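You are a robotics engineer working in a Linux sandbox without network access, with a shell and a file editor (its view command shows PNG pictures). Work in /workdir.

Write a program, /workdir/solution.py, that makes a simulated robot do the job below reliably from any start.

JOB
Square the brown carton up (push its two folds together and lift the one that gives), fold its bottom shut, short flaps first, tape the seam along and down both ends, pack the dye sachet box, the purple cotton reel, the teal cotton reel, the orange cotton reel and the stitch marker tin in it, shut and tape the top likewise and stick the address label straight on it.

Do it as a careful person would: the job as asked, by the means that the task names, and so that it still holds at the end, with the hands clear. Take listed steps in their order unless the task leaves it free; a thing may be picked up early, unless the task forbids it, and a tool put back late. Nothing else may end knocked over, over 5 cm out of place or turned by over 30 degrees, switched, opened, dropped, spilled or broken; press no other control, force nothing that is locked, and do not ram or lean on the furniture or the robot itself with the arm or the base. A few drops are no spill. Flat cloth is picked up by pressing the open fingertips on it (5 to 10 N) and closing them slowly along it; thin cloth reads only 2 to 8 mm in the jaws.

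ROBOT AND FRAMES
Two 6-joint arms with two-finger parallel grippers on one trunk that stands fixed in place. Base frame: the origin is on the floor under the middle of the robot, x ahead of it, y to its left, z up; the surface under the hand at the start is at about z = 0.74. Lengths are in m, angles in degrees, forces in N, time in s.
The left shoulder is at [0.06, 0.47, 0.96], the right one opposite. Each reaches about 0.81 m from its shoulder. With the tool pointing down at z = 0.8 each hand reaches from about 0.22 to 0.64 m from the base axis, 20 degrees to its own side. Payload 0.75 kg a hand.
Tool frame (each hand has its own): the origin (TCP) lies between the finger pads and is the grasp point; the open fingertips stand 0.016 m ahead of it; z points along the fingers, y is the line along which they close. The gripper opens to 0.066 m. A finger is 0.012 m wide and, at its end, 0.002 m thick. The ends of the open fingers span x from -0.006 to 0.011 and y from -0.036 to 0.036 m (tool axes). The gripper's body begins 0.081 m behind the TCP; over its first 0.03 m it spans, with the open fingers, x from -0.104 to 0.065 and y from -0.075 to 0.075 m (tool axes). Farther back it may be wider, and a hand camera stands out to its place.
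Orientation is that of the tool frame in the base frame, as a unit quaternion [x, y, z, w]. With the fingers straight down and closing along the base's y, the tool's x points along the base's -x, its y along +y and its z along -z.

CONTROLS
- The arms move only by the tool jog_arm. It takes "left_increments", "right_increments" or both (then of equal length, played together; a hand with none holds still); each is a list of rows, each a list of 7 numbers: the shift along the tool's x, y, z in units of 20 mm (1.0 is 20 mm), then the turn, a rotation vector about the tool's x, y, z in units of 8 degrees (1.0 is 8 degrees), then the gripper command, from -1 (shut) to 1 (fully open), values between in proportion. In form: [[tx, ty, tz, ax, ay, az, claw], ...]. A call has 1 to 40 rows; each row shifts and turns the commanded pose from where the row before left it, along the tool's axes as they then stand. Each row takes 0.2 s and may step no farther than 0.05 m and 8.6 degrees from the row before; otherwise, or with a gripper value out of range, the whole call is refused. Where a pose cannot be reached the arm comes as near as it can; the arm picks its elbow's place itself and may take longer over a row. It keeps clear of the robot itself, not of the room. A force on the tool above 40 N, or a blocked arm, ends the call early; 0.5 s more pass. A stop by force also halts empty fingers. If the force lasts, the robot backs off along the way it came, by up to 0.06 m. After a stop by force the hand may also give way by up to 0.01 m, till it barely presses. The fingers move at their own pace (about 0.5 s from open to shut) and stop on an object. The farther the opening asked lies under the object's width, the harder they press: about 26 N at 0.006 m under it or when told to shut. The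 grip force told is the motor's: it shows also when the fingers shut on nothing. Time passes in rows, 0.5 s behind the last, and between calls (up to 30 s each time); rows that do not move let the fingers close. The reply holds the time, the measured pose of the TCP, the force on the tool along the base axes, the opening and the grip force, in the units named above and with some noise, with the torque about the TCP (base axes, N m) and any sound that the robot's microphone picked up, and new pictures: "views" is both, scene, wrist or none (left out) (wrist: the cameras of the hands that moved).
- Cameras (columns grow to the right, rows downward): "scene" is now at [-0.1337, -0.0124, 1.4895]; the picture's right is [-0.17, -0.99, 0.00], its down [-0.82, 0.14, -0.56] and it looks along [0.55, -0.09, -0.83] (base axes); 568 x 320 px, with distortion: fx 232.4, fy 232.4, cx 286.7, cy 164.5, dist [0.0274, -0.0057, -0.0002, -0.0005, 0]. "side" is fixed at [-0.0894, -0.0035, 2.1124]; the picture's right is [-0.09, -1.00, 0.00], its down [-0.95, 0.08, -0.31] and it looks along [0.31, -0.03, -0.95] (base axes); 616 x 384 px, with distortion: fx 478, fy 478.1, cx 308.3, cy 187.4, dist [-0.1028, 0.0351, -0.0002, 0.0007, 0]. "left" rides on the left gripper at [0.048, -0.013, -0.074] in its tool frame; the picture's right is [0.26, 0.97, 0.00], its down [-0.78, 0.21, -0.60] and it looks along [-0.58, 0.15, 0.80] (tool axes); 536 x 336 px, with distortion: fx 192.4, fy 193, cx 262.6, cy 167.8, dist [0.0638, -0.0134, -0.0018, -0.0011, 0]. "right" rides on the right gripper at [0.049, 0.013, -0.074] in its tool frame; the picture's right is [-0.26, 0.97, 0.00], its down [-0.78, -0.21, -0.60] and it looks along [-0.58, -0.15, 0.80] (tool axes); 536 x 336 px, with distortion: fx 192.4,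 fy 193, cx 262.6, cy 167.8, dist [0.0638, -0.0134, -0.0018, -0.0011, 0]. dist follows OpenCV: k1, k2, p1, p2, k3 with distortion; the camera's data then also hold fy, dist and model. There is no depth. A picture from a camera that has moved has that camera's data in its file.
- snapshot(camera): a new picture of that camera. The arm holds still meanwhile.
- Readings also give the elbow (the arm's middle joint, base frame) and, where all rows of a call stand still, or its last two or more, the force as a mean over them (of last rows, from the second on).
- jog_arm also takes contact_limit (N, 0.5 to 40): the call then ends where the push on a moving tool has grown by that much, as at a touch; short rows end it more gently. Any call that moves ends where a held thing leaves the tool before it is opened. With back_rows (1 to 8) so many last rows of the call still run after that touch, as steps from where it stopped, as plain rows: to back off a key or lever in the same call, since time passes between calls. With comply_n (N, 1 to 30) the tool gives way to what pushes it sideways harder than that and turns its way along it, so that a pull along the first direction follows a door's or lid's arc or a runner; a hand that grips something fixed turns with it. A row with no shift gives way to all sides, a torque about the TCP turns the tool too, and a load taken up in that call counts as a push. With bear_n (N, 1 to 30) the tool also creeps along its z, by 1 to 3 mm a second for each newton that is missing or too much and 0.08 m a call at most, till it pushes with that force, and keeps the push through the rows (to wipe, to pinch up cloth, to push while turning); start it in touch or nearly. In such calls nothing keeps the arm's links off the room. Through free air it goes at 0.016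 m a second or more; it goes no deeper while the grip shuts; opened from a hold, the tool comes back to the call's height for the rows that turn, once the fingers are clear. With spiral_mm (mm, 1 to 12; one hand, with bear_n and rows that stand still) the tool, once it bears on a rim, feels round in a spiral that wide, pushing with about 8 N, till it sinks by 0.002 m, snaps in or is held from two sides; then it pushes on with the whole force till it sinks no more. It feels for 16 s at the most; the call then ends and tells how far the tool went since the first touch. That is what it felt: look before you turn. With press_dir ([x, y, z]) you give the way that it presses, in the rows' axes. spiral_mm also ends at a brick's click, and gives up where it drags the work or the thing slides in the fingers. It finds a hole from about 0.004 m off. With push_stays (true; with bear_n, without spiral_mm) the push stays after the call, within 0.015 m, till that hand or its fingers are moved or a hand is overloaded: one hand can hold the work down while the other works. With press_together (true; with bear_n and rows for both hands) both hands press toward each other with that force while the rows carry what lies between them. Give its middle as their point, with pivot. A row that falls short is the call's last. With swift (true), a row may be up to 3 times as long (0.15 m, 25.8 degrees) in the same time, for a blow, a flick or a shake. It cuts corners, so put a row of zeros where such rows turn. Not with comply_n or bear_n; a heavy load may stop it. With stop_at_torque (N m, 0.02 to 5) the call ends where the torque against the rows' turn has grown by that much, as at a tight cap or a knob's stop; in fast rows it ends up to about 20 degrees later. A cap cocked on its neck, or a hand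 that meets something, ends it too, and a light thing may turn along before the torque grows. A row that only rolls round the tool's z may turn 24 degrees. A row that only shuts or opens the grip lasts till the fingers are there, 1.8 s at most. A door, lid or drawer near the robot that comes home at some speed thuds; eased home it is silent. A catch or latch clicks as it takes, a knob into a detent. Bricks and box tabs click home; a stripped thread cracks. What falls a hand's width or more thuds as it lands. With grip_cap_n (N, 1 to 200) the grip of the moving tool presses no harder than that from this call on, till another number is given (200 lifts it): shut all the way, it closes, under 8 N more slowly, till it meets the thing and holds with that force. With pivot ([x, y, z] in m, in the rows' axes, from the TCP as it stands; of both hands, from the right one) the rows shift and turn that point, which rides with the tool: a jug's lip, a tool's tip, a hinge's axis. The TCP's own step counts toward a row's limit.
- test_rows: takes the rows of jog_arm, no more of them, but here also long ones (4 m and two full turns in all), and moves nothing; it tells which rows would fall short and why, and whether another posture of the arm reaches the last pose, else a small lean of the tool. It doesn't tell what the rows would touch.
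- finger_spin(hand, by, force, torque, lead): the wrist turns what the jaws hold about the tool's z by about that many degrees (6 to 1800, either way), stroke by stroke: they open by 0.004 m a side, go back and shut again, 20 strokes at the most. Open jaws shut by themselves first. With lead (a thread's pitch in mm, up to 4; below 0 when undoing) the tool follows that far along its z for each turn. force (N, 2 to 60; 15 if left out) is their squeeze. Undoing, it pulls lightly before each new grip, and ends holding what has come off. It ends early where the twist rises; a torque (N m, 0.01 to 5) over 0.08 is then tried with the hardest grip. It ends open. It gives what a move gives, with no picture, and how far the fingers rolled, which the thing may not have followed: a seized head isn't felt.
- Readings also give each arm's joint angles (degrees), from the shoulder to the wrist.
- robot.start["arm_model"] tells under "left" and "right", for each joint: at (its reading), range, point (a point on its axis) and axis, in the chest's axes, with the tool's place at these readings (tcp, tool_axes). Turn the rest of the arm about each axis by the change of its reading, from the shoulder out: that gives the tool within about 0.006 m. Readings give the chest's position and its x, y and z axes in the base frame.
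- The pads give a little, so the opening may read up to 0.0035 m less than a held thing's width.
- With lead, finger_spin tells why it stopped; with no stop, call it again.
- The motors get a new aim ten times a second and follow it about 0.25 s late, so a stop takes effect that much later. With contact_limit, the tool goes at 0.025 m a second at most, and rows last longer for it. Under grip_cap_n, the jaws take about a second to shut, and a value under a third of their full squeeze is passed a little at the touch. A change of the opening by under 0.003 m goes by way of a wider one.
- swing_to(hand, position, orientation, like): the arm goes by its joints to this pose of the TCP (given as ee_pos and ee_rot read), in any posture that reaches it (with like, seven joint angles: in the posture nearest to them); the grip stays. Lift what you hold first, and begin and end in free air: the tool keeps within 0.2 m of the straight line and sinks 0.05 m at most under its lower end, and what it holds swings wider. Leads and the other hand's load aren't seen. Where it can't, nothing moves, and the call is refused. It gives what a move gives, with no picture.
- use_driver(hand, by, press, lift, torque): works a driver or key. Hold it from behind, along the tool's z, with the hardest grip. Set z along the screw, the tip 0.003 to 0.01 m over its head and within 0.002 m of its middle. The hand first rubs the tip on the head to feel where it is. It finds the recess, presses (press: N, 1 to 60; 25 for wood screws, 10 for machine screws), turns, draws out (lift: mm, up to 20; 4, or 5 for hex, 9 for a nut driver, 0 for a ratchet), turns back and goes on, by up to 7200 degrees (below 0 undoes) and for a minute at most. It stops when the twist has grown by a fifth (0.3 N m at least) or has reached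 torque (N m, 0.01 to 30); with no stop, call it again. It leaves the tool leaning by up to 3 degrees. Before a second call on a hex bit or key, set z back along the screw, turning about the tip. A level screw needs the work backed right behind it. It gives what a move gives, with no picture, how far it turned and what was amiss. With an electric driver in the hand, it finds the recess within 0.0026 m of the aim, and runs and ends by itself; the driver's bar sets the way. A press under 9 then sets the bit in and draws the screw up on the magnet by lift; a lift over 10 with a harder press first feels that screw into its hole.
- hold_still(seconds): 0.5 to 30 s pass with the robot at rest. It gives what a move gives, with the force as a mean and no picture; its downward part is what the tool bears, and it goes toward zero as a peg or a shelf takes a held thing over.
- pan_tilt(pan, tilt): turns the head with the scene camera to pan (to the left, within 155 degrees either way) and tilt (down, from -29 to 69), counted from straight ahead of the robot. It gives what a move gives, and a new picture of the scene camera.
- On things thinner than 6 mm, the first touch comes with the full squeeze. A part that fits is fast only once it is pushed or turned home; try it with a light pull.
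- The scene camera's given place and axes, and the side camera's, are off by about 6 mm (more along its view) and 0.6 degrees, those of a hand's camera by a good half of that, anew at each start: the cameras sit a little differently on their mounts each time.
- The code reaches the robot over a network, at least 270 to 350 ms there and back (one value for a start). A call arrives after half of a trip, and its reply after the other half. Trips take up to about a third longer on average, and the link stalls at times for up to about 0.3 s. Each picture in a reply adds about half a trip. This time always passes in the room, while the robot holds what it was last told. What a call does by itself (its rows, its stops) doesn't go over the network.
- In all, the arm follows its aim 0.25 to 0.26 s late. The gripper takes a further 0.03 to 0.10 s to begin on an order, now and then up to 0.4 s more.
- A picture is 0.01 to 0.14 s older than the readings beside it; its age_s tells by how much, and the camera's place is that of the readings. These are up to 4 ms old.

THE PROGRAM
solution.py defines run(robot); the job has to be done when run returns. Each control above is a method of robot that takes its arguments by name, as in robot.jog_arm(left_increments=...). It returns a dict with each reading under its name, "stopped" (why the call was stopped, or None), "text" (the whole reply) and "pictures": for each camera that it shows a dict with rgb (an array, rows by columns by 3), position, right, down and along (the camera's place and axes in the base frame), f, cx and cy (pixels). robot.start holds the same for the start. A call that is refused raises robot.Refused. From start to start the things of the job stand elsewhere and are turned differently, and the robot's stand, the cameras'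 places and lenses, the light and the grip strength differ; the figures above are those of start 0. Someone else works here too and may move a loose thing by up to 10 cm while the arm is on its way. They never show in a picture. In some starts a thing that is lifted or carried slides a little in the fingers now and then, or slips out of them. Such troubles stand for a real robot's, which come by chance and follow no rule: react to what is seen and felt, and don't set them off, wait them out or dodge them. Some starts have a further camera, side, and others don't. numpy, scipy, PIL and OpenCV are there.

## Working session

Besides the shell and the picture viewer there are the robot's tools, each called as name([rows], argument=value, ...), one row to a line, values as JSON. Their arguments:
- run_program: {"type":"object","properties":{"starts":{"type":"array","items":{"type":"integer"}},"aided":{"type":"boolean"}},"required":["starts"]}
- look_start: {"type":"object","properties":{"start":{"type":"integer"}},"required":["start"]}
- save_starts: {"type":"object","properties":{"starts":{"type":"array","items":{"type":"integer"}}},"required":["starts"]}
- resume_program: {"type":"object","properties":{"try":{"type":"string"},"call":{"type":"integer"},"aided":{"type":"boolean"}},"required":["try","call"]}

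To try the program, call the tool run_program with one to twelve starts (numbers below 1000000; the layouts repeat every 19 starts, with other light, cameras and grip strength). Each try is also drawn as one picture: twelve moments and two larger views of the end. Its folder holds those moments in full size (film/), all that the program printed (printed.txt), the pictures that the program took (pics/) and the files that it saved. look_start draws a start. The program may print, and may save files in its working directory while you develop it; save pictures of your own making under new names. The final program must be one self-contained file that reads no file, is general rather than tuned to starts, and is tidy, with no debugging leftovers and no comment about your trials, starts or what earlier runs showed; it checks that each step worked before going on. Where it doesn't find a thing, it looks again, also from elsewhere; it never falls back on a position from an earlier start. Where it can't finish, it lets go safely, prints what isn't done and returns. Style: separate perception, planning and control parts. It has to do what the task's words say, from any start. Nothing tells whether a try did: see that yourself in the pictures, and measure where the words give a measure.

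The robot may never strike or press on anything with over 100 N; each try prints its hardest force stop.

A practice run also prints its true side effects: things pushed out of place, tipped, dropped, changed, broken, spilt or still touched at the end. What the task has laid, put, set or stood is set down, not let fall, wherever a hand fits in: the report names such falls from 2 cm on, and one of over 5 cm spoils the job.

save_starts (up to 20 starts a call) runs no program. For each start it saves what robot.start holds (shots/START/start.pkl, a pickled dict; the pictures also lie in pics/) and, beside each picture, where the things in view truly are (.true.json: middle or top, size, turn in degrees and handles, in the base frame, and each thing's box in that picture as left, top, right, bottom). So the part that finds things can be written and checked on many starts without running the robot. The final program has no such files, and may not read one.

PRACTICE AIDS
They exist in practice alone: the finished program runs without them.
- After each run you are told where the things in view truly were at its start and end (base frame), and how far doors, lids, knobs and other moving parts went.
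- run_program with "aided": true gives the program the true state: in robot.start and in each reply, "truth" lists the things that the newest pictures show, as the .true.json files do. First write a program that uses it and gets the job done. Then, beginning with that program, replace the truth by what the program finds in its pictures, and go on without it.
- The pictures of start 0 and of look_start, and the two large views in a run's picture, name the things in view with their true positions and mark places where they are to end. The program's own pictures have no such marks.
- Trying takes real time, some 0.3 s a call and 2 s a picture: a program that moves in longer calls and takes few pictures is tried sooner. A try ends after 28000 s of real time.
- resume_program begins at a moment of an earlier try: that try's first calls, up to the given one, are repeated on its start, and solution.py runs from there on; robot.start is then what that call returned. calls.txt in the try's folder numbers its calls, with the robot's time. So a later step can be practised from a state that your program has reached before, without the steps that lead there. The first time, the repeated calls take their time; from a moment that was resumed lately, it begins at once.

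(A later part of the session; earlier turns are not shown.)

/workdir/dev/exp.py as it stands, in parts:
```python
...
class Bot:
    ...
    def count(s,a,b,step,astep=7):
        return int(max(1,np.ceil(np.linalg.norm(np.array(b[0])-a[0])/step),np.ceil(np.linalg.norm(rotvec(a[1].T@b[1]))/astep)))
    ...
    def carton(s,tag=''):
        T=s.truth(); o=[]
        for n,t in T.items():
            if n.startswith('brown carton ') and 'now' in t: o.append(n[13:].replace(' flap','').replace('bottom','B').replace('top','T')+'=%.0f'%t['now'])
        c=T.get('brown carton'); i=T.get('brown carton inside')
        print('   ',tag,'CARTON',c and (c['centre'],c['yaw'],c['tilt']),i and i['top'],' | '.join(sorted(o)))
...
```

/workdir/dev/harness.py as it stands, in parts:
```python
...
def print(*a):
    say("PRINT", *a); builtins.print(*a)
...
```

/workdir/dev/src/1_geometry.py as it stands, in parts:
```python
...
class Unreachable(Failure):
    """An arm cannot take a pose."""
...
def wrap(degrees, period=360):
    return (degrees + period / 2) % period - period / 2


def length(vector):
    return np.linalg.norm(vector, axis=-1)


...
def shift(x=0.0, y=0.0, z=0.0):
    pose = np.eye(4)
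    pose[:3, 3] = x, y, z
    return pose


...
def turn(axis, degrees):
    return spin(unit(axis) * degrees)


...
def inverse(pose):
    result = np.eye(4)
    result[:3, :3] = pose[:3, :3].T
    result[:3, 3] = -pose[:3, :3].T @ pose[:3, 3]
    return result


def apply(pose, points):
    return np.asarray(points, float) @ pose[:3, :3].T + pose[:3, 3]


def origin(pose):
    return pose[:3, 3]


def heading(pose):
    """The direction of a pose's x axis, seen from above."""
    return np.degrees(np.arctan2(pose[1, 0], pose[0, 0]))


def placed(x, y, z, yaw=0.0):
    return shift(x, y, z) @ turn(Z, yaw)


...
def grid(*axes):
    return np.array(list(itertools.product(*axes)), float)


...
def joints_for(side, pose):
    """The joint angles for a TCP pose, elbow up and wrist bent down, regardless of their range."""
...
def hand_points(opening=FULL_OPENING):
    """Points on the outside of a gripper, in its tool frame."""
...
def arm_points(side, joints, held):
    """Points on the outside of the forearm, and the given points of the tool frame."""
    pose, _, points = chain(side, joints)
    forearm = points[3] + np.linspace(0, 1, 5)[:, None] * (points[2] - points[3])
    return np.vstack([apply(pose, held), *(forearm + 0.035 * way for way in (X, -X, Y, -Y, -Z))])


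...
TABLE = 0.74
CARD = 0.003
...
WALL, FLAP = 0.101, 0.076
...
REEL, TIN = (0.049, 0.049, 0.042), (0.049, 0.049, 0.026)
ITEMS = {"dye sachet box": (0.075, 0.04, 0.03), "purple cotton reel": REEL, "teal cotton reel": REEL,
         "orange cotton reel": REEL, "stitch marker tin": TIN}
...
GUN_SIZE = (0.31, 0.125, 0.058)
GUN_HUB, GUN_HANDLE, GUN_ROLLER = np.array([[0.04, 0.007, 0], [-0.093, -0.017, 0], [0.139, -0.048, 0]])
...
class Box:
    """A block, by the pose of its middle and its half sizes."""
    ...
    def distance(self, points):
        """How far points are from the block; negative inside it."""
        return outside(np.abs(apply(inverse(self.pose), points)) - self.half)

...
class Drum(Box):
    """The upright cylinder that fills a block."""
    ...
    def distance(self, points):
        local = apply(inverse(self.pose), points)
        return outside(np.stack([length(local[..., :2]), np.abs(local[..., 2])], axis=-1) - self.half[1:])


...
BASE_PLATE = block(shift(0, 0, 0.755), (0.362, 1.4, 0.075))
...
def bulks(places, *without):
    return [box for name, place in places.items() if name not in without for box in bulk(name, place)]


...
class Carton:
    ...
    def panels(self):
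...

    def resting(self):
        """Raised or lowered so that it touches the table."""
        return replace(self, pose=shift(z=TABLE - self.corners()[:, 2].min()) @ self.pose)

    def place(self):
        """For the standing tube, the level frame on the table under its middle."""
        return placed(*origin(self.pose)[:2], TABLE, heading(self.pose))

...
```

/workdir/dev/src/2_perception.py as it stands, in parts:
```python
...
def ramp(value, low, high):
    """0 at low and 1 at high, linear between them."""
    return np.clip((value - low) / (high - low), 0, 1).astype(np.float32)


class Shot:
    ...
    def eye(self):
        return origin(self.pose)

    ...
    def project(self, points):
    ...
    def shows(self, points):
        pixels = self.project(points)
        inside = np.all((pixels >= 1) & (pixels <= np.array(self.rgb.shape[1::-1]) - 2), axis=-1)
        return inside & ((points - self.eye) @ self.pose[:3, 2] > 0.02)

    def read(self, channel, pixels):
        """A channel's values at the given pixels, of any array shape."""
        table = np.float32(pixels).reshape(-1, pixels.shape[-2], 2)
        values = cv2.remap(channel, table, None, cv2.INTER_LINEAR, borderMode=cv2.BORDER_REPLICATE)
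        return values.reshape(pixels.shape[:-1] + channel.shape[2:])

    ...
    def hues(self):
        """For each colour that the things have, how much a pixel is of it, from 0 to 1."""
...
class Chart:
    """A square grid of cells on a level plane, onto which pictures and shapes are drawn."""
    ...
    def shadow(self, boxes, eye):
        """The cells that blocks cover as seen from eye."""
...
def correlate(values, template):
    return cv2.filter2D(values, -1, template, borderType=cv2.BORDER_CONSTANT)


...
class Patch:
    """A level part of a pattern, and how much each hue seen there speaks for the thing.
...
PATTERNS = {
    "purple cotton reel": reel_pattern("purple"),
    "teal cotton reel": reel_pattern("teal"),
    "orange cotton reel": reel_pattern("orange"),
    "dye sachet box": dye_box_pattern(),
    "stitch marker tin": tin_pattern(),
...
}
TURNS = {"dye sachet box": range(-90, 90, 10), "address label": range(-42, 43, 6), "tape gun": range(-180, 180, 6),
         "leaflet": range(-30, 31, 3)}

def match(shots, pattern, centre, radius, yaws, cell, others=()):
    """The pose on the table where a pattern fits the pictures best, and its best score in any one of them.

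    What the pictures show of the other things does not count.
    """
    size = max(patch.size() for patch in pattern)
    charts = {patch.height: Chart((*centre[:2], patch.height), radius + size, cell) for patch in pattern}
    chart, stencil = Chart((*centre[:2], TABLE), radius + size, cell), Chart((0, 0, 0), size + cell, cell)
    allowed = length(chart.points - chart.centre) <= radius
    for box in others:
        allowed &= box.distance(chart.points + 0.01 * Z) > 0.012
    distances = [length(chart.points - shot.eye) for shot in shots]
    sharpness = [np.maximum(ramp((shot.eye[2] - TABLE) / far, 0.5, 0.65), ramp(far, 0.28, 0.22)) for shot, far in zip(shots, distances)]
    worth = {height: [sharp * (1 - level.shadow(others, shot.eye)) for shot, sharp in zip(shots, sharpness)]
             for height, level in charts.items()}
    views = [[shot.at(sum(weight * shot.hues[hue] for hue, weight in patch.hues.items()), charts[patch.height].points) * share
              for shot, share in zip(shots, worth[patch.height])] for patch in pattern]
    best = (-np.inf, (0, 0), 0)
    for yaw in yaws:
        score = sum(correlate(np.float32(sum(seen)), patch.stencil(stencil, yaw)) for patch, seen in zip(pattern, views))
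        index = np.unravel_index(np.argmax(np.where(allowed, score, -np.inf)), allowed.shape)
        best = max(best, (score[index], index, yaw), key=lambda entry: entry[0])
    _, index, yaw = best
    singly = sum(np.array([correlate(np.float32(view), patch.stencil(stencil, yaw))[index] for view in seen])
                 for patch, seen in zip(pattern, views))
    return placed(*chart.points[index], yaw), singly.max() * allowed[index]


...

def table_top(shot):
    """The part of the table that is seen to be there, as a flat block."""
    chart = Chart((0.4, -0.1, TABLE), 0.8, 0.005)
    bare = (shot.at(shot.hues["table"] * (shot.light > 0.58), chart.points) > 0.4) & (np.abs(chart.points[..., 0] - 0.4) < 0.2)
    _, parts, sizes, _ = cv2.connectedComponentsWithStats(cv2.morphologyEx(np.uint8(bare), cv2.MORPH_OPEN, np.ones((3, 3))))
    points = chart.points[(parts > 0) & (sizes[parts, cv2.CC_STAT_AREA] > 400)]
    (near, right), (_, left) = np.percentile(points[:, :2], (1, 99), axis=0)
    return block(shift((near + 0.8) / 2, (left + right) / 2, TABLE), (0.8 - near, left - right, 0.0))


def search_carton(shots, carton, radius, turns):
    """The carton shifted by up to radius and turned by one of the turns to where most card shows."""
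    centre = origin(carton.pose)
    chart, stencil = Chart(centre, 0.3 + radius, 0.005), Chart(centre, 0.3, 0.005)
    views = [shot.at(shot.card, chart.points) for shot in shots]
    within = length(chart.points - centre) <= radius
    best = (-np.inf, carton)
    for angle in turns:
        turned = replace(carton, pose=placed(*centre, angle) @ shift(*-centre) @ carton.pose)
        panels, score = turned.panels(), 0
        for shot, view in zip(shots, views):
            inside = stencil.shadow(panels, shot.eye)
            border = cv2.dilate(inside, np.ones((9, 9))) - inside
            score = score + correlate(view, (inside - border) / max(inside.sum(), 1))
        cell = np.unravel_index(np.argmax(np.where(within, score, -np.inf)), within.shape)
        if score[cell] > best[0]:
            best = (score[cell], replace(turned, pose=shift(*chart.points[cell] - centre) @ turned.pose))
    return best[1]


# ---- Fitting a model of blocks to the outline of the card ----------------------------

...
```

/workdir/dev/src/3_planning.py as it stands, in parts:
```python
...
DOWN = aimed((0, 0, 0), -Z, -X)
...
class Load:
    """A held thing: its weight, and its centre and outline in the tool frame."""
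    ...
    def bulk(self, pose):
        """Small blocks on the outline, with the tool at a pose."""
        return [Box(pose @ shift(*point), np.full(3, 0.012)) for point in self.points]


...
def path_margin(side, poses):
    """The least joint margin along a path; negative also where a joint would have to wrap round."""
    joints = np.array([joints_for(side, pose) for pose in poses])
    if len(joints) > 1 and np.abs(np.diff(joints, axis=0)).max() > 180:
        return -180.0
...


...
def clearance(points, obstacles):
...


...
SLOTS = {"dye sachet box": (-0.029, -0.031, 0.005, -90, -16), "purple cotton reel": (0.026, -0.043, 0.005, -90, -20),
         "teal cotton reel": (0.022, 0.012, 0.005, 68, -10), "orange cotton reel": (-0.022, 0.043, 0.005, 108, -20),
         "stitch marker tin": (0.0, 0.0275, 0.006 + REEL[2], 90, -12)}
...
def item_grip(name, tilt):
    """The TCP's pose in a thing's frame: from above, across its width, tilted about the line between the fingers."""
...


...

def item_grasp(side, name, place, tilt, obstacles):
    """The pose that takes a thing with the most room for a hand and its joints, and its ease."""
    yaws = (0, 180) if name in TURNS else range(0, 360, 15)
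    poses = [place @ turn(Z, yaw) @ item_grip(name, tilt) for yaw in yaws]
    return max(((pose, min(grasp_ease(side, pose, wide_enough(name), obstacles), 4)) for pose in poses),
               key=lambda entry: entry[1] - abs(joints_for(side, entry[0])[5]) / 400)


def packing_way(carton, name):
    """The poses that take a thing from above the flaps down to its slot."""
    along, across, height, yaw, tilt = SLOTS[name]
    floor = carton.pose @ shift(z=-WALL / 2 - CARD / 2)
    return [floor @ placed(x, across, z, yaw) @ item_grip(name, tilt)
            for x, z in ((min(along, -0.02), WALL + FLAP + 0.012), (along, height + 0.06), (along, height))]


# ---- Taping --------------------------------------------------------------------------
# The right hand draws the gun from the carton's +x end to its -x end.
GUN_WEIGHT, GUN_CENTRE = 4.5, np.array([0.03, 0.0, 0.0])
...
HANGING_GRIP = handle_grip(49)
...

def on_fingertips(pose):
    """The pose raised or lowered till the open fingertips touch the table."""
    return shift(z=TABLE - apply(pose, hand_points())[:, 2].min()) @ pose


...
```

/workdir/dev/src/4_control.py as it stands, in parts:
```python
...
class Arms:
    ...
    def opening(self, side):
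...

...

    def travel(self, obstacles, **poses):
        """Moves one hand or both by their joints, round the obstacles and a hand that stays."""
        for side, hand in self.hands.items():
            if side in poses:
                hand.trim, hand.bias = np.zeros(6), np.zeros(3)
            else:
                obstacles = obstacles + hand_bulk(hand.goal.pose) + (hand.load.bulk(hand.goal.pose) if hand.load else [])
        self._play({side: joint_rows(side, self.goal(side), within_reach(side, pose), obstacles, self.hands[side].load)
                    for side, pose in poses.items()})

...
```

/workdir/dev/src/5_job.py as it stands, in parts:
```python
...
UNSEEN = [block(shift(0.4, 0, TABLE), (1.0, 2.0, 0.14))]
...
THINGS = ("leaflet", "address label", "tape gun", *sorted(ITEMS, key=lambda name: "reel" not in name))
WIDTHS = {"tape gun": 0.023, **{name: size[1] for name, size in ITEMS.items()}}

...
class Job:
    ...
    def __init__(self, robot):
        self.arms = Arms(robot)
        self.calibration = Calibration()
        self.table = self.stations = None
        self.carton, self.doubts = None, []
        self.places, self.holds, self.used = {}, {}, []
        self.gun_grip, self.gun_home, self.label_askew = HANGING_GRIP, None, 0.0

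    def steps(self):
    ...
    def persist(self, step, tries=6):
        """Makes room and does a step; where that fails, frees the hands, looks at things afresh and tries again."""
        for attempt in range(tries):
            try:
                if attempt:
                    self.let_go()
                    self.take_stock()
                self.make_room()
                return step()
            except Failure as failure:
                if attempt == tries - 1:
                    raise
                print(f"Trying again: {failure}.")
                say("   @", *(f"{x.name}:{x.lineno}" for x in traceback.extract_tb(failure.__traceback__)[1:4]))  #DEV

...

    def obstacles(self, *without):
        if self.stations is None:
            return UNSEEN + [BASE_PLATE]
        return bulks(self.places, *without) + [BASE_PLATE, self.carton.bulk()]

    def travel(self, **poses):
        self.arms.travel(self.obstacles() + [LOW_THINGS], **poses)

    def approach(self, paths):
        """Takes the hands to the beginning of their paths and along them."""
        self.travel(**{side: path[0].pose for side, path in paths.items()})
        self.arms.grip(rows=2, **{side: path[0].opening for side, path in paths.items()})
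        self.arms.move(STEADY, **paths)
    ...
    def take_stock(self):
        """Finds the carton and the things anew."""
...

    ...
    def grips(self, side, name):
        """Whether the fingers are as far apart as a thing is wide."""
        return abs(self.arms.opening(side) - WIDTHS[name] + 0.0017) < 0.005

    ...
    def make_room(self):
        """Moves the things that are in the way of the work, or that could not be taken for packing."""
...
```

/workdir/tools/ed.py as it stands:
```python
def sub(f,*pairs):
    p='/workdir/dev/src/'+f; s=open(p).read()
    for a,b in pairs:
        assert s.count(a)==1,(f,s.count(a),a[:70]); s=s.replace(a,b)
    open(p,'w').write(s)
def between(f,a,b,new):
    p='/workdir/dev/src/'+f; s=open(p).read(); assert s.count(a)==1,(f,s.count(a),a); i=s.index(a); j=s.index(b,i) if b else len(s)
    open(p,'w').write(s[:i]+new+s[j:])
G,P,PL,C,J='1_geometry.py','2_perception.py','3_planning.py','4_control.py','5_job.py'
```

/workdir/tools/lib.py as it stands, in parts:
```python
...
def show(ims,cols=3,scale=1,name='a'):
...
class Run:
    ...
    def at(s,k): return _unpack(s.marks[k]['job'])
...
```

View /workdir/view/a.png

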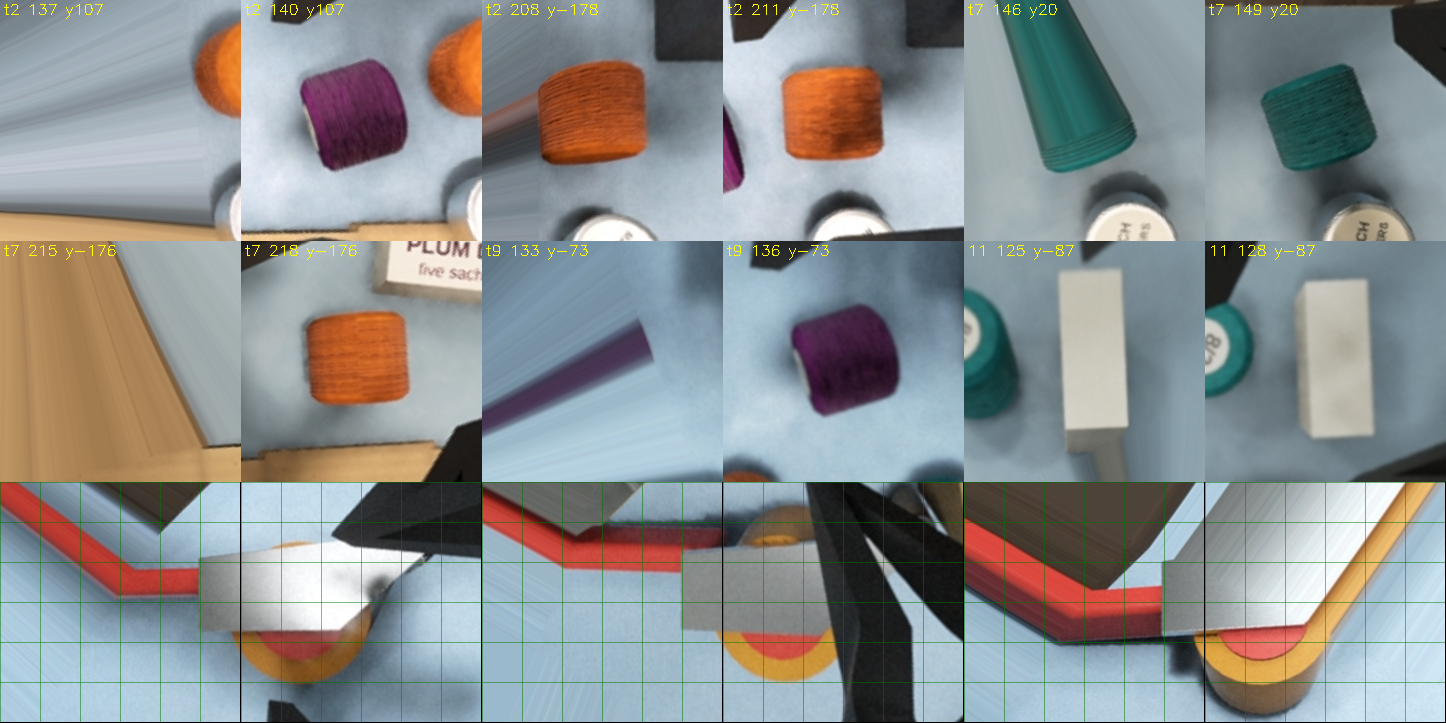

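```bash
cd /workdir; rm -rf dev/src_old3; cp -r dev/src dev/src_old3; cat > /tmp/e.py <<'E'
exec(open('/workdir/tools/ed.py').read())
sub(P,('''TURNS = {"dye sachet box"''','''UPTURNED_GUN = [Patch(TABLE + 0.052, {"red": 0.2, "orange": -0.2, "table": -0.2}, 0, half=(0.02, 0.008), centre=(0.04, -0.031)),
                Patch(TABLE + 0.052, {"orange": 0.2, "red": -0.2, "table": -0.2}, 0, half=(0.02, 0.006), centre=(0.04, -0.052)),
                Patch(TABLE + 0.055, {"red": -0.6, "orange": -0.6}, 0, half=(0.05, 0.025), centre=(0.025, 0.01)),
                Patch(TABLE + 0.03, {"red": 0.6, "table": -0.4}, 0, half=(0.06, 0.0115), centre=(-0.093, 0.017)),
                Patch(TABLE + 0.03, {"red": -0.4}, 0.02, 0, (0.06, 0.0115), (-0.093, 0.017))]
TURNS = {"dye sachet box"'''))
between(P,"def match(","def table_top(",'''def match(shots, pattern, centre, radius, yaws, cell, others, level):
    """The pose, level above the table, where a pattern fits the pictures best, and its best score in any one of them.

    What the pictures show of the other things does not count.
    """
    size = max(patch.size() for patch in pattern)
    charts = {patch.height: Chart((*centre[:2], patch.height + level), radius + size, cell) for patch in pattern}
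    chart, stencil = Chart((*centre[:2], TABLE + level), radius + size, cell), Chart((0, 0, 0), size + cell, cell)
    allowed = length(chart.points - chart.centre) <= radius
    for box in others:
        allowed &= box.distance(chart.points + 0.014 * Z) > 0.012
    distances = [length(chart.points - shot.eye) for shot in shots]
    sharpness = [np.maximum(ramp((shot.eye[2] - TABLE) / far, 0.5, 0.65), ramp(far, 0.28, 0.22)) for shot, far in zip(shots, distances)]
    worth = {height: [sharp * (1 - plane.shadow(others, shot.eye)) for shot, sharp in zip(shots, sharpness)]
             for height, plane in charts.items()}
    views = [[shot.at(sum(weight * shot.hues[hue] for hue, weight in patch.hues.items()), charts[patch.height].points) * share
              for shot, share in zip(shots, worth[patch.height])] for patch in pattern]
    best = (-np.inf, (0, 0), 0)
    for yaw in yaws:
        score = sum(correlate(np.float32(sum(seen)), patch.stencil(stencil, yaw)) for patch, seen in zip(pattern, views))
        index = np.unravel_index(np.argmax(np.where(allowed, score, -np.inf)), allowed.shape)
        best = max(best, (score[index], index, yaw), key=lambda entry: entry[0])
    _, index, yaw = best
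    singly = sum(np.array([correlate(np.float32(view), patch.stencil(stencil, yaw))[index] for view in seen])
                 for patch, seen in zip(pattern, views))
    return placed(*chart.points[index], yaw), singly.max() * allowed[index]


def find(shots, name, centre, radius, others=(), least=0.35, level=0.0):
    """Where the named thing is within radius of centre, among the blocks of other things; None if it does not show."""
    def best(pattern, frame):
        yaws = TURNS.get(name, (0,))
        pose, _ = match(shots, pattern, centre, radius, yaws, 0.004, others, level)
        yaws = heading(pose) + np.linspace(-0.75, 0.75, 7) * (yaws[1] - yaws[0]) if name in TURNS else yaws
        pose, score = match(shots, pattern, origin(pose), 0.008, yaws, 0.003 if name == "leaflet" else 0.001, others, level)
        return pose @ frame, score

    ways = [(PATTERNS[name], np.eye(4))] + [(UPTURNED_GUN, shift(z=GUN_SIZE[2]) @ turn(X, 180))] * (name == "tape gun")
    pose, score = max((best(*way) for way in ways), key=lambda entry: entry[1])
    find.score, find.pose = score, pose  #DEV
    return pose if score > least else None


''')
between(P,"def search_carton(","# ---- Fitting a model",'''def search_blocks(shots, channels, boxes, centre, radius, turns, cell):
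    """The motion, by up to radius and one of the turns about centre, that lays blocks best on the shots' channels, and its score."""
    chart, stencil = Chart(centre, 60 * cell + radius, cell), Chart(centre, 60 * cell, cell)
    views = [shot.at(channel, chart.points) for shot, channel in zip(shots, channels)]
    within = length(chart.points - centre) <= radius
    best = (np.eye(4), -np.inf)
    for angle in turns:
        turned = [replace(box, pose=placed(*centre, angle) @ shift(*-centre) @ box.pose) for box in boxes]
        score = 0
        for shot, view in zip(shots, views):
            inside = stencil.shadow(turned, shot.eye)
            border = cv2.dilate(inside, np.ones((9, 9))) - inside
            score = score + correlate(view, (inside - border) / max(inside.sum(), 1))
        index = np.unravel_index(np.argmax(np.where(within, score, -np.inf)), within.shape)
        if score[index] > best[1]:
            best = (placed(*chart.points[index], angle) @ shift(*-centre), score[index])
    return best


def search_carton(shots, carton, radius, turns):
    """The carton shifted by up to radius and turned by one of the turns to where most card shows."""
    motion, _ = search_blocks(shots, [shot.card for shot in shots], carton.panels(), origin(carton.pose), radius, turns, 0.005)
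    return replace(carton, pose=motion @ carton.pose)


def toppled(shot, name, place):
    """The place of a reel that lies on its side, with x along its axis; None if a near picture shows it standing."""
    standing, = bulk(name, place)
    lying = replace(standing, pose=place @ shift(z=REEL[0] / 2) @ turn(Y, 90))
    hue = shot.hues[name.split()[0]]
    search = partial(search_blocks, [shot], [2 * np.maximum(hue, shot.hues["white"]) - 1], centre=origin(standing.pose), radius=0.012, cell=0.001)
    (motion, score), (_, upright) = search([lying], turns=range(0, 180, 6)), search([standing], turns=(0,))
    toppled.last = score, upright, motion @ place, shot.at(hue, apply(place, grid(*[(-0.008, 0, 0.008)] * 2, (REEL[2],)))).mean()  #DEV
    return motion @ place if score > upright else None


''')
E
python3 /tmp/e.py; cat > /tmp/a.py <<'E'
exec(open('/workdir/tools/lib.py').read())
up=[]
for r in ('094_start2','094_start7','094_start9','094_start11','091_start16','091_start4'):
    R=Run(r)
    for n,e in R.log.items():
        if 'left' in e['pics'] and (e['where'][-1].startswith(('extra','sight'))):
            for t in e['r'].get('truth',[]):
                if t['name'] in ITEMS:
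                    s=R.shot(n); c=np.array(t['centre'])
                    if (s.eye[2]-TABLE)/length(s.eye-c)<0.8 or length(s.project(c)-s.centre)>90 or c[2]>0.767: continue
                    if t['tilt']<20 and not e['where'][-1].startswith('sight'): continue
                    p=find([s],t['name'],c,0.03,least=0); sc=find.score
                    if 'reel' in t['name']:
                        toppled(s,t['name'],p); a,b,q,h=toppled.last
                        if t['tilt']>20: print(r,n,t['name'][:6],'score %.2f'%sc,'off',np.round((origin(p)-c)[:2]*1000),'lying %.2f up %.2f mid %.2f'%(a,b,h),np.round((origin(q)-c)[:2]*1000),'yaw',round(wrap(heading(q)-t['yaw']-90,180)))
                        else: up.append((sc,a-b,h))
                    elif t['tilt']>20: print(r,n,t['name'][:6],'score %.2f'%sc,'off',np.round((origin(p)-c)[:2]*1000),round(wrap(heading(p)-t['yaw'],180)))
print(len(up),np.percentile(up,(0,5,50,95,100),axis=0).round(2))
R=Run('091_start4')
for n in (474,475,477,479,481,483,485):
    s=R.shot(n); p=find([s],'tape gun',(0.4,-0.4),0.2,[R.job.carton.bulk()],least=0); print(n,s.name,'%.2f'%find.score,origin(find.pose),round(heading(find.pose)),find.pose[2,2])
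for n,e in R.log.items():
    if e['pics'] and 'right' in e['pics'] and e['where'][-1].startswith(('sight','put_back')):
        s=R.shot(n); a=match([s],UPTURNED_GUN,(0.46,-0.6),0.12,TURNS['tape gun'],0.004,(),0)[1]; find([s],'tape gun',(0.46,-0.6),0.12); print(n,'upturned %.2f best %.2f'%(a,find.score),find.pose[2,2])
E
python3 /tmp/a.py
```

```text
094_start2 140 purple score 0.52 off [-5.  3.] lying 1.12 up 1.03 mid 1.00 [-3.  4.] yaw -89
094_start2 142 purple score 0.51 off [-6.  7.] lying 1.16 up 0.97 mid 1.00 [-4.  2.] yaw 7
094_start2 211 purple score 0.60 off [-3.  3.] lying 1.22 up 1.10 mid 1.00 [-7.  2.] yaw -89
094_start2 211 orange score 0.47 off [-7.  3.] lying 1.05 up 0.97 mid 1.00 [-7.  2.] yaw -2
094_start2 213 purple score 0.48 off [-6.  6.] lying 1.16 up 0.92 mid 1.00 [-3.  2.] yaw 1
094_start2 213 orange score 0.51 off [-8.  3.] lying 0.93 up 0.87 mid 1.00 [-5. -1.] yaw 82
094_start7 149 teal c score 0.46 off [-4.  0.] lying 0.91 up 0.80 mid 0.87 [-3.  2.] yaw -2
094_start7 151 teal c score 0.50 off [-4. -1.] lying 0.99 up 0.93 mid 1.00 [-2. -4.] yaw -86
094_start7 218 orange score 0.49 off [-4.  1.] lying 1.06 up 1.01 mid 1.00 [1. 2.] yaw -4
094_start7 220 orange score 0.49 off [-5.  1.] lying 0.93 up 0.87 mid 1.00 [-1.  0.] yaw -16
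094_start9 136 purple score 0.55 off [-1.  1.] lying 1.14 up 1.06 mid 1.00 [2. 2.] yaw -89
094_start9 138 purple score 0.52 off [-2.  5.] lying 1.12 up 0.95 mid 1.00 [ 0. -1.] yaw 7
094_start11 128 dye sa score 0.71 off [ 8. -1.] 0
094_start11 130 dye sa score 0.66 off [6. 1.] 0
094_start11 147 dye sa score 0.62 off [10.  1.] 0
094_start11 157 dye sa score 0.65 off [10.  0.] 0
094_start11 176 dye sa score 0.65 off [10.  1.] 0
094_start11 185 dye sa score 0.61 off [11.  2.] 2
90 [[ 0.59 -0.18  0.  ]
 [ 0.73 -0.16  0.  ]
 [ 0.84 -0.09  0.03]
 [ 0.92  0.03  0.15]
 [ 0.96  0.13  0.24]]
474 right 0.09 [ 0.38  -0.392  0.798] 111 -1.0
475 scene 0.78 [ 0.338 -0.378  0.798] 44 -1.0
477 right 0.65 [ 0.336 -0.383  0.798] 46 -1.0
479 right 0.77 [ 0.339 -0.38   0.798] 44 -1.0
481 right 0.38 [ 0.337 -0.383  0.798] 46 -1.0
483 right 0.40 [ 0.337 -0.382  0.798] 46 -1.0
485 right 0.70 [ 0.336 -0.385  0.798] 53 -1.0
230 upturned 0.27 best 0.81 1.0
232 upturned 0.28 best 0.74 1.0
272 upturned 0.26 best 0.83 1.0
430 upturned 0.26 best 0.82 1.0
432 upturned 0.28 best 0.73 1.0
```

```bash
cd /workdir; cat > /tmp/e.py <<'E'
exec(open('/workdir/tools/ed.py').read())
between(P,"def toppled(","# ---- Fitting a model",'''def toppled(shot, name, place):
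    """The place of a reel that lies on its side, with x along or across its axis; None for a thing that stands."""
    hue = shot.hues.get(name.split()[0])
    if hue is None or shot.at(hue, apply(place, grid((-0.008, 0, 0.008), (-0.008, 0, 0.008), (REEL[2],)))).mean() < 0.6:
        return None
    lying = Drum(place @ shift(z=REEL[0] / 2) @ turn(Y, 90), np.array(REEL) / 2)
    motion, _ = search_blocks([shot], [2 * np.maximum(hue, shot.hues["white"]) - 1], [lying], origin(lying.pose), 0.012, range(0, 180, 6), 0.001)
    return motion @ place


''')
sub(G,('''    def resting(self):''','''    def sides(self):
        """The walls and the upper flaps, thickened outwards: what is in the way of a hand that reaches in."""
        return [Box(panel.pose @ shift(y=-0.02), panel.half + 0.02 * Y) for index, panel in enumerate(self.panels()) if index % 3 < 2]

    def resting(self):'''))
sub(PL,('''def item_grasp(side, name, place, tilt, obstacles):
    """The pose that takes a thing with the most room for a hand and its joints, and its ease."""
    yaws = (0, 180) if name in TURNS else range(0, 360, 15)
''','''def item_grasp(side, name, place, tilt, obstacles, lying=False):
    """The pose that takes a thing with the most room for a hand and its joints, and its ease."""
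    yaws = range(0, 360, 180 if name in TURNS else 90 if lying else 15)
'''))
between(PL,"def packing_way(","# ---- Taping ---",'''def slot(carton, name):
    along, across, height, yaw, _ = SLOTS[name]
    return carton.pose @ placed(along, across, height - WALL / 2 - CARD / 2, yaw)


def packing_way(carton, name):
    """The poses that take a thing from above the flaps down to its slot."""
    along, _, height, _, tilt = SLOTS[name]
    pose = slot(carton, name) @ item_grip(name, tilt)
    entry = apply(turn(Z, heading(carton.pose)), (min(0, -0.02 - along), 0, WALL + FLAP + 0.012 - height))
    return [shift(*entry) @ pose, shift(z=0.06) @ pose, pose]


''')
sub(PL,('''def on_fingertips(pose):''','''def gun_swing(place, hand, slant, share=1.0):
    """The poses that hold the end of the gun's handle while the gun rises about its roller, till it hangs.

    The fingers keep their slant; hand is their turn about the upright. With a share under 1 the roller is dragged.
    """
    level = placed(*origin(place)[:2], TABLE, heading(place))
    fingers = turn(Y, -slant) @ turn(Z, hand) @ DOWN
    ends = [apply(turn(Y, angle), (-0.285, 0, 0.019)) for angle in range(0, 91, 10)] + [(0.019, 0, 0.32)]
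    return [level @ shift(share * (x + 0.285) - 0.132, GUN_HANDLE[1] * place[2, 2], z) @ fingers for x, _, z in ends]


def turning_gun(upturned, home, obstacles):
    """The ways that raise the upturned gun by the end of its handle, and that lay it over to its other side near its home."""
    def ease(way):
        room = clearance(np.vstack([arm_points("right", joints_for("right", pose), hand_points()) for pose in way[:3]]), obstacles)
        return min(path_margin("right", way) / 6, room / 0.015, 1)

    def easiest(places, hand, share):
        return max((gun_swing(place, hand, slant, share) for place in places for slant in (0, 15, -15, 30)), key=ease)

    homes = [shift(-back) @ home for back in (0.0, 0.03, 0.06, 0.09) if origin(home)[0] - back > 0.34]
    rise, fall = max(((easiest([upturned], hand, 0.5), easiest(homes or [home], hand + 180, 1.0)) for hand in (0, 180)),
                     key=lambda ways: min(map(ease, ways)))
    if min(ease(rise), ease(fall)) < 0:
        raise Unreachable("the right hand cannot turn the tape gun over")
    return rise, fall[::-1]


def hanging_load(pose):
    """The gun, hanging by the end of its handle from a hand at a pose."""
    outline = origin(pose) + grid((-0.06, 0.06), (-0.06, 0.06), (-0.29, -0.2, -0.1))
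    return Load(GUN_WEIGHT, np.zeros(3), apply(inverse(pose), outline))


def on_fingertips(pose):'''))
sub(J,('''WIDTHS = {"tape gun": 0.023, **{name: size[1] for name, size in ITEMS.items()}}''',
'''WIDTHS = {"tape gun": (0.023,), **{name: size[1:] for name, size in ITEMS.items()}}'''),
('''        """Whether the fingers are as far apart as a thing is wide."""
        return abs(self.arms.opening(side) - WIDTHS[name] + 0.0017) < 0.005''',
'''        """Whether the fingers are as far apart as a thing is wide, standing or lying."""
        return any(abs(self.arms.opening(side) - width + 0.0017) < 0.005 for width in WIDTHS[name])'''),
('''        self.gun_grip, self.gun_home, self.label_askew = HANGING_GRIP, None, 0.0
''','''        self.gun_grip, self.gun_home, self.gun_returns = HANGING_GRIP, None, 3
        self.label_askew = 0.0
'''),
('''                    self.take_stock()
                self.make_room()
''','''                    self.take_stock()
                self.return_gun()
                self.make_room()
'''))
between(J,"    def obstacles(","    def travel(",'''    def obstacles(self, *without):
        if self.stations is None:
            return UNSEEN + [BASE_PLATE]
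        return self.surroundings(*without)

    def surroundings(self, *without):
        """The room taken by all but the named things; if one of those is in the carton, the carton counts as hollow."""
        if any(name in self.used for name in without):
            return bulks({name: slot(self.carton, name) for name in self.used}, *without) + self.carton.sides()
        return bulks(self.places, *without) + [BASE_PLATE, self.carton.bulk()]

''')
open(J,'w').write(open(J).read()) if False else None
E
sed -i 's/^open(J.*$//' /tmp/e.py; python3 /tmp/e.py; cat tools/ed.py; sed -n '/^def slot/,/^# ---- Taping/p' dev/src/3_planning.py
```

```text
def sub(f,*pairs):
    p='/workdir/dev/src/'+f; s=open(p).read()
    for a,b in pairs:
        assert s.count(a)==1,(f,s.count(a),a[:70]); s=s.replace(a,b)
    open(p,'w').write(s)
def between(f,a,b,new):
    p='/workdir/dev/src/'+f; s=open(p).read(); assert s.count(a)==1,(f,s.count(a),a); i=s.index(a); j=s.index(b,i) if b else len(s)
    open(p,'w').write(s[:i]+new+s[j:])
G,P,PL,C,J='1_geometry.py','2_perception.py','3_planning.py','4_control.py','5_job.py'
def slot(carton, name):
    along, across, height, yaw, _ = SLOTS[name]
    return carton.pose @ placed(along, across, height - WALL / 2 - CARD / 2, yaw)


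def packing_way(carton, name):
    """The poses that take a thing from above the flaps down to its slot."""
    along, _, height, _, tilt = SLOTS[name]
    pose = slot(carton, name) @ item_grip(name, tilt)
    entry = apply(turn(Z, heading(carton.pose)), (min(0, -0.02 - along), 0, WALL + FLAP + 0.012 - height))
    return [shift(*entry) @ pose, shift(z=0.06) @ pose, pose]


# ---- Taping --------------------------------------------------------------------------
```

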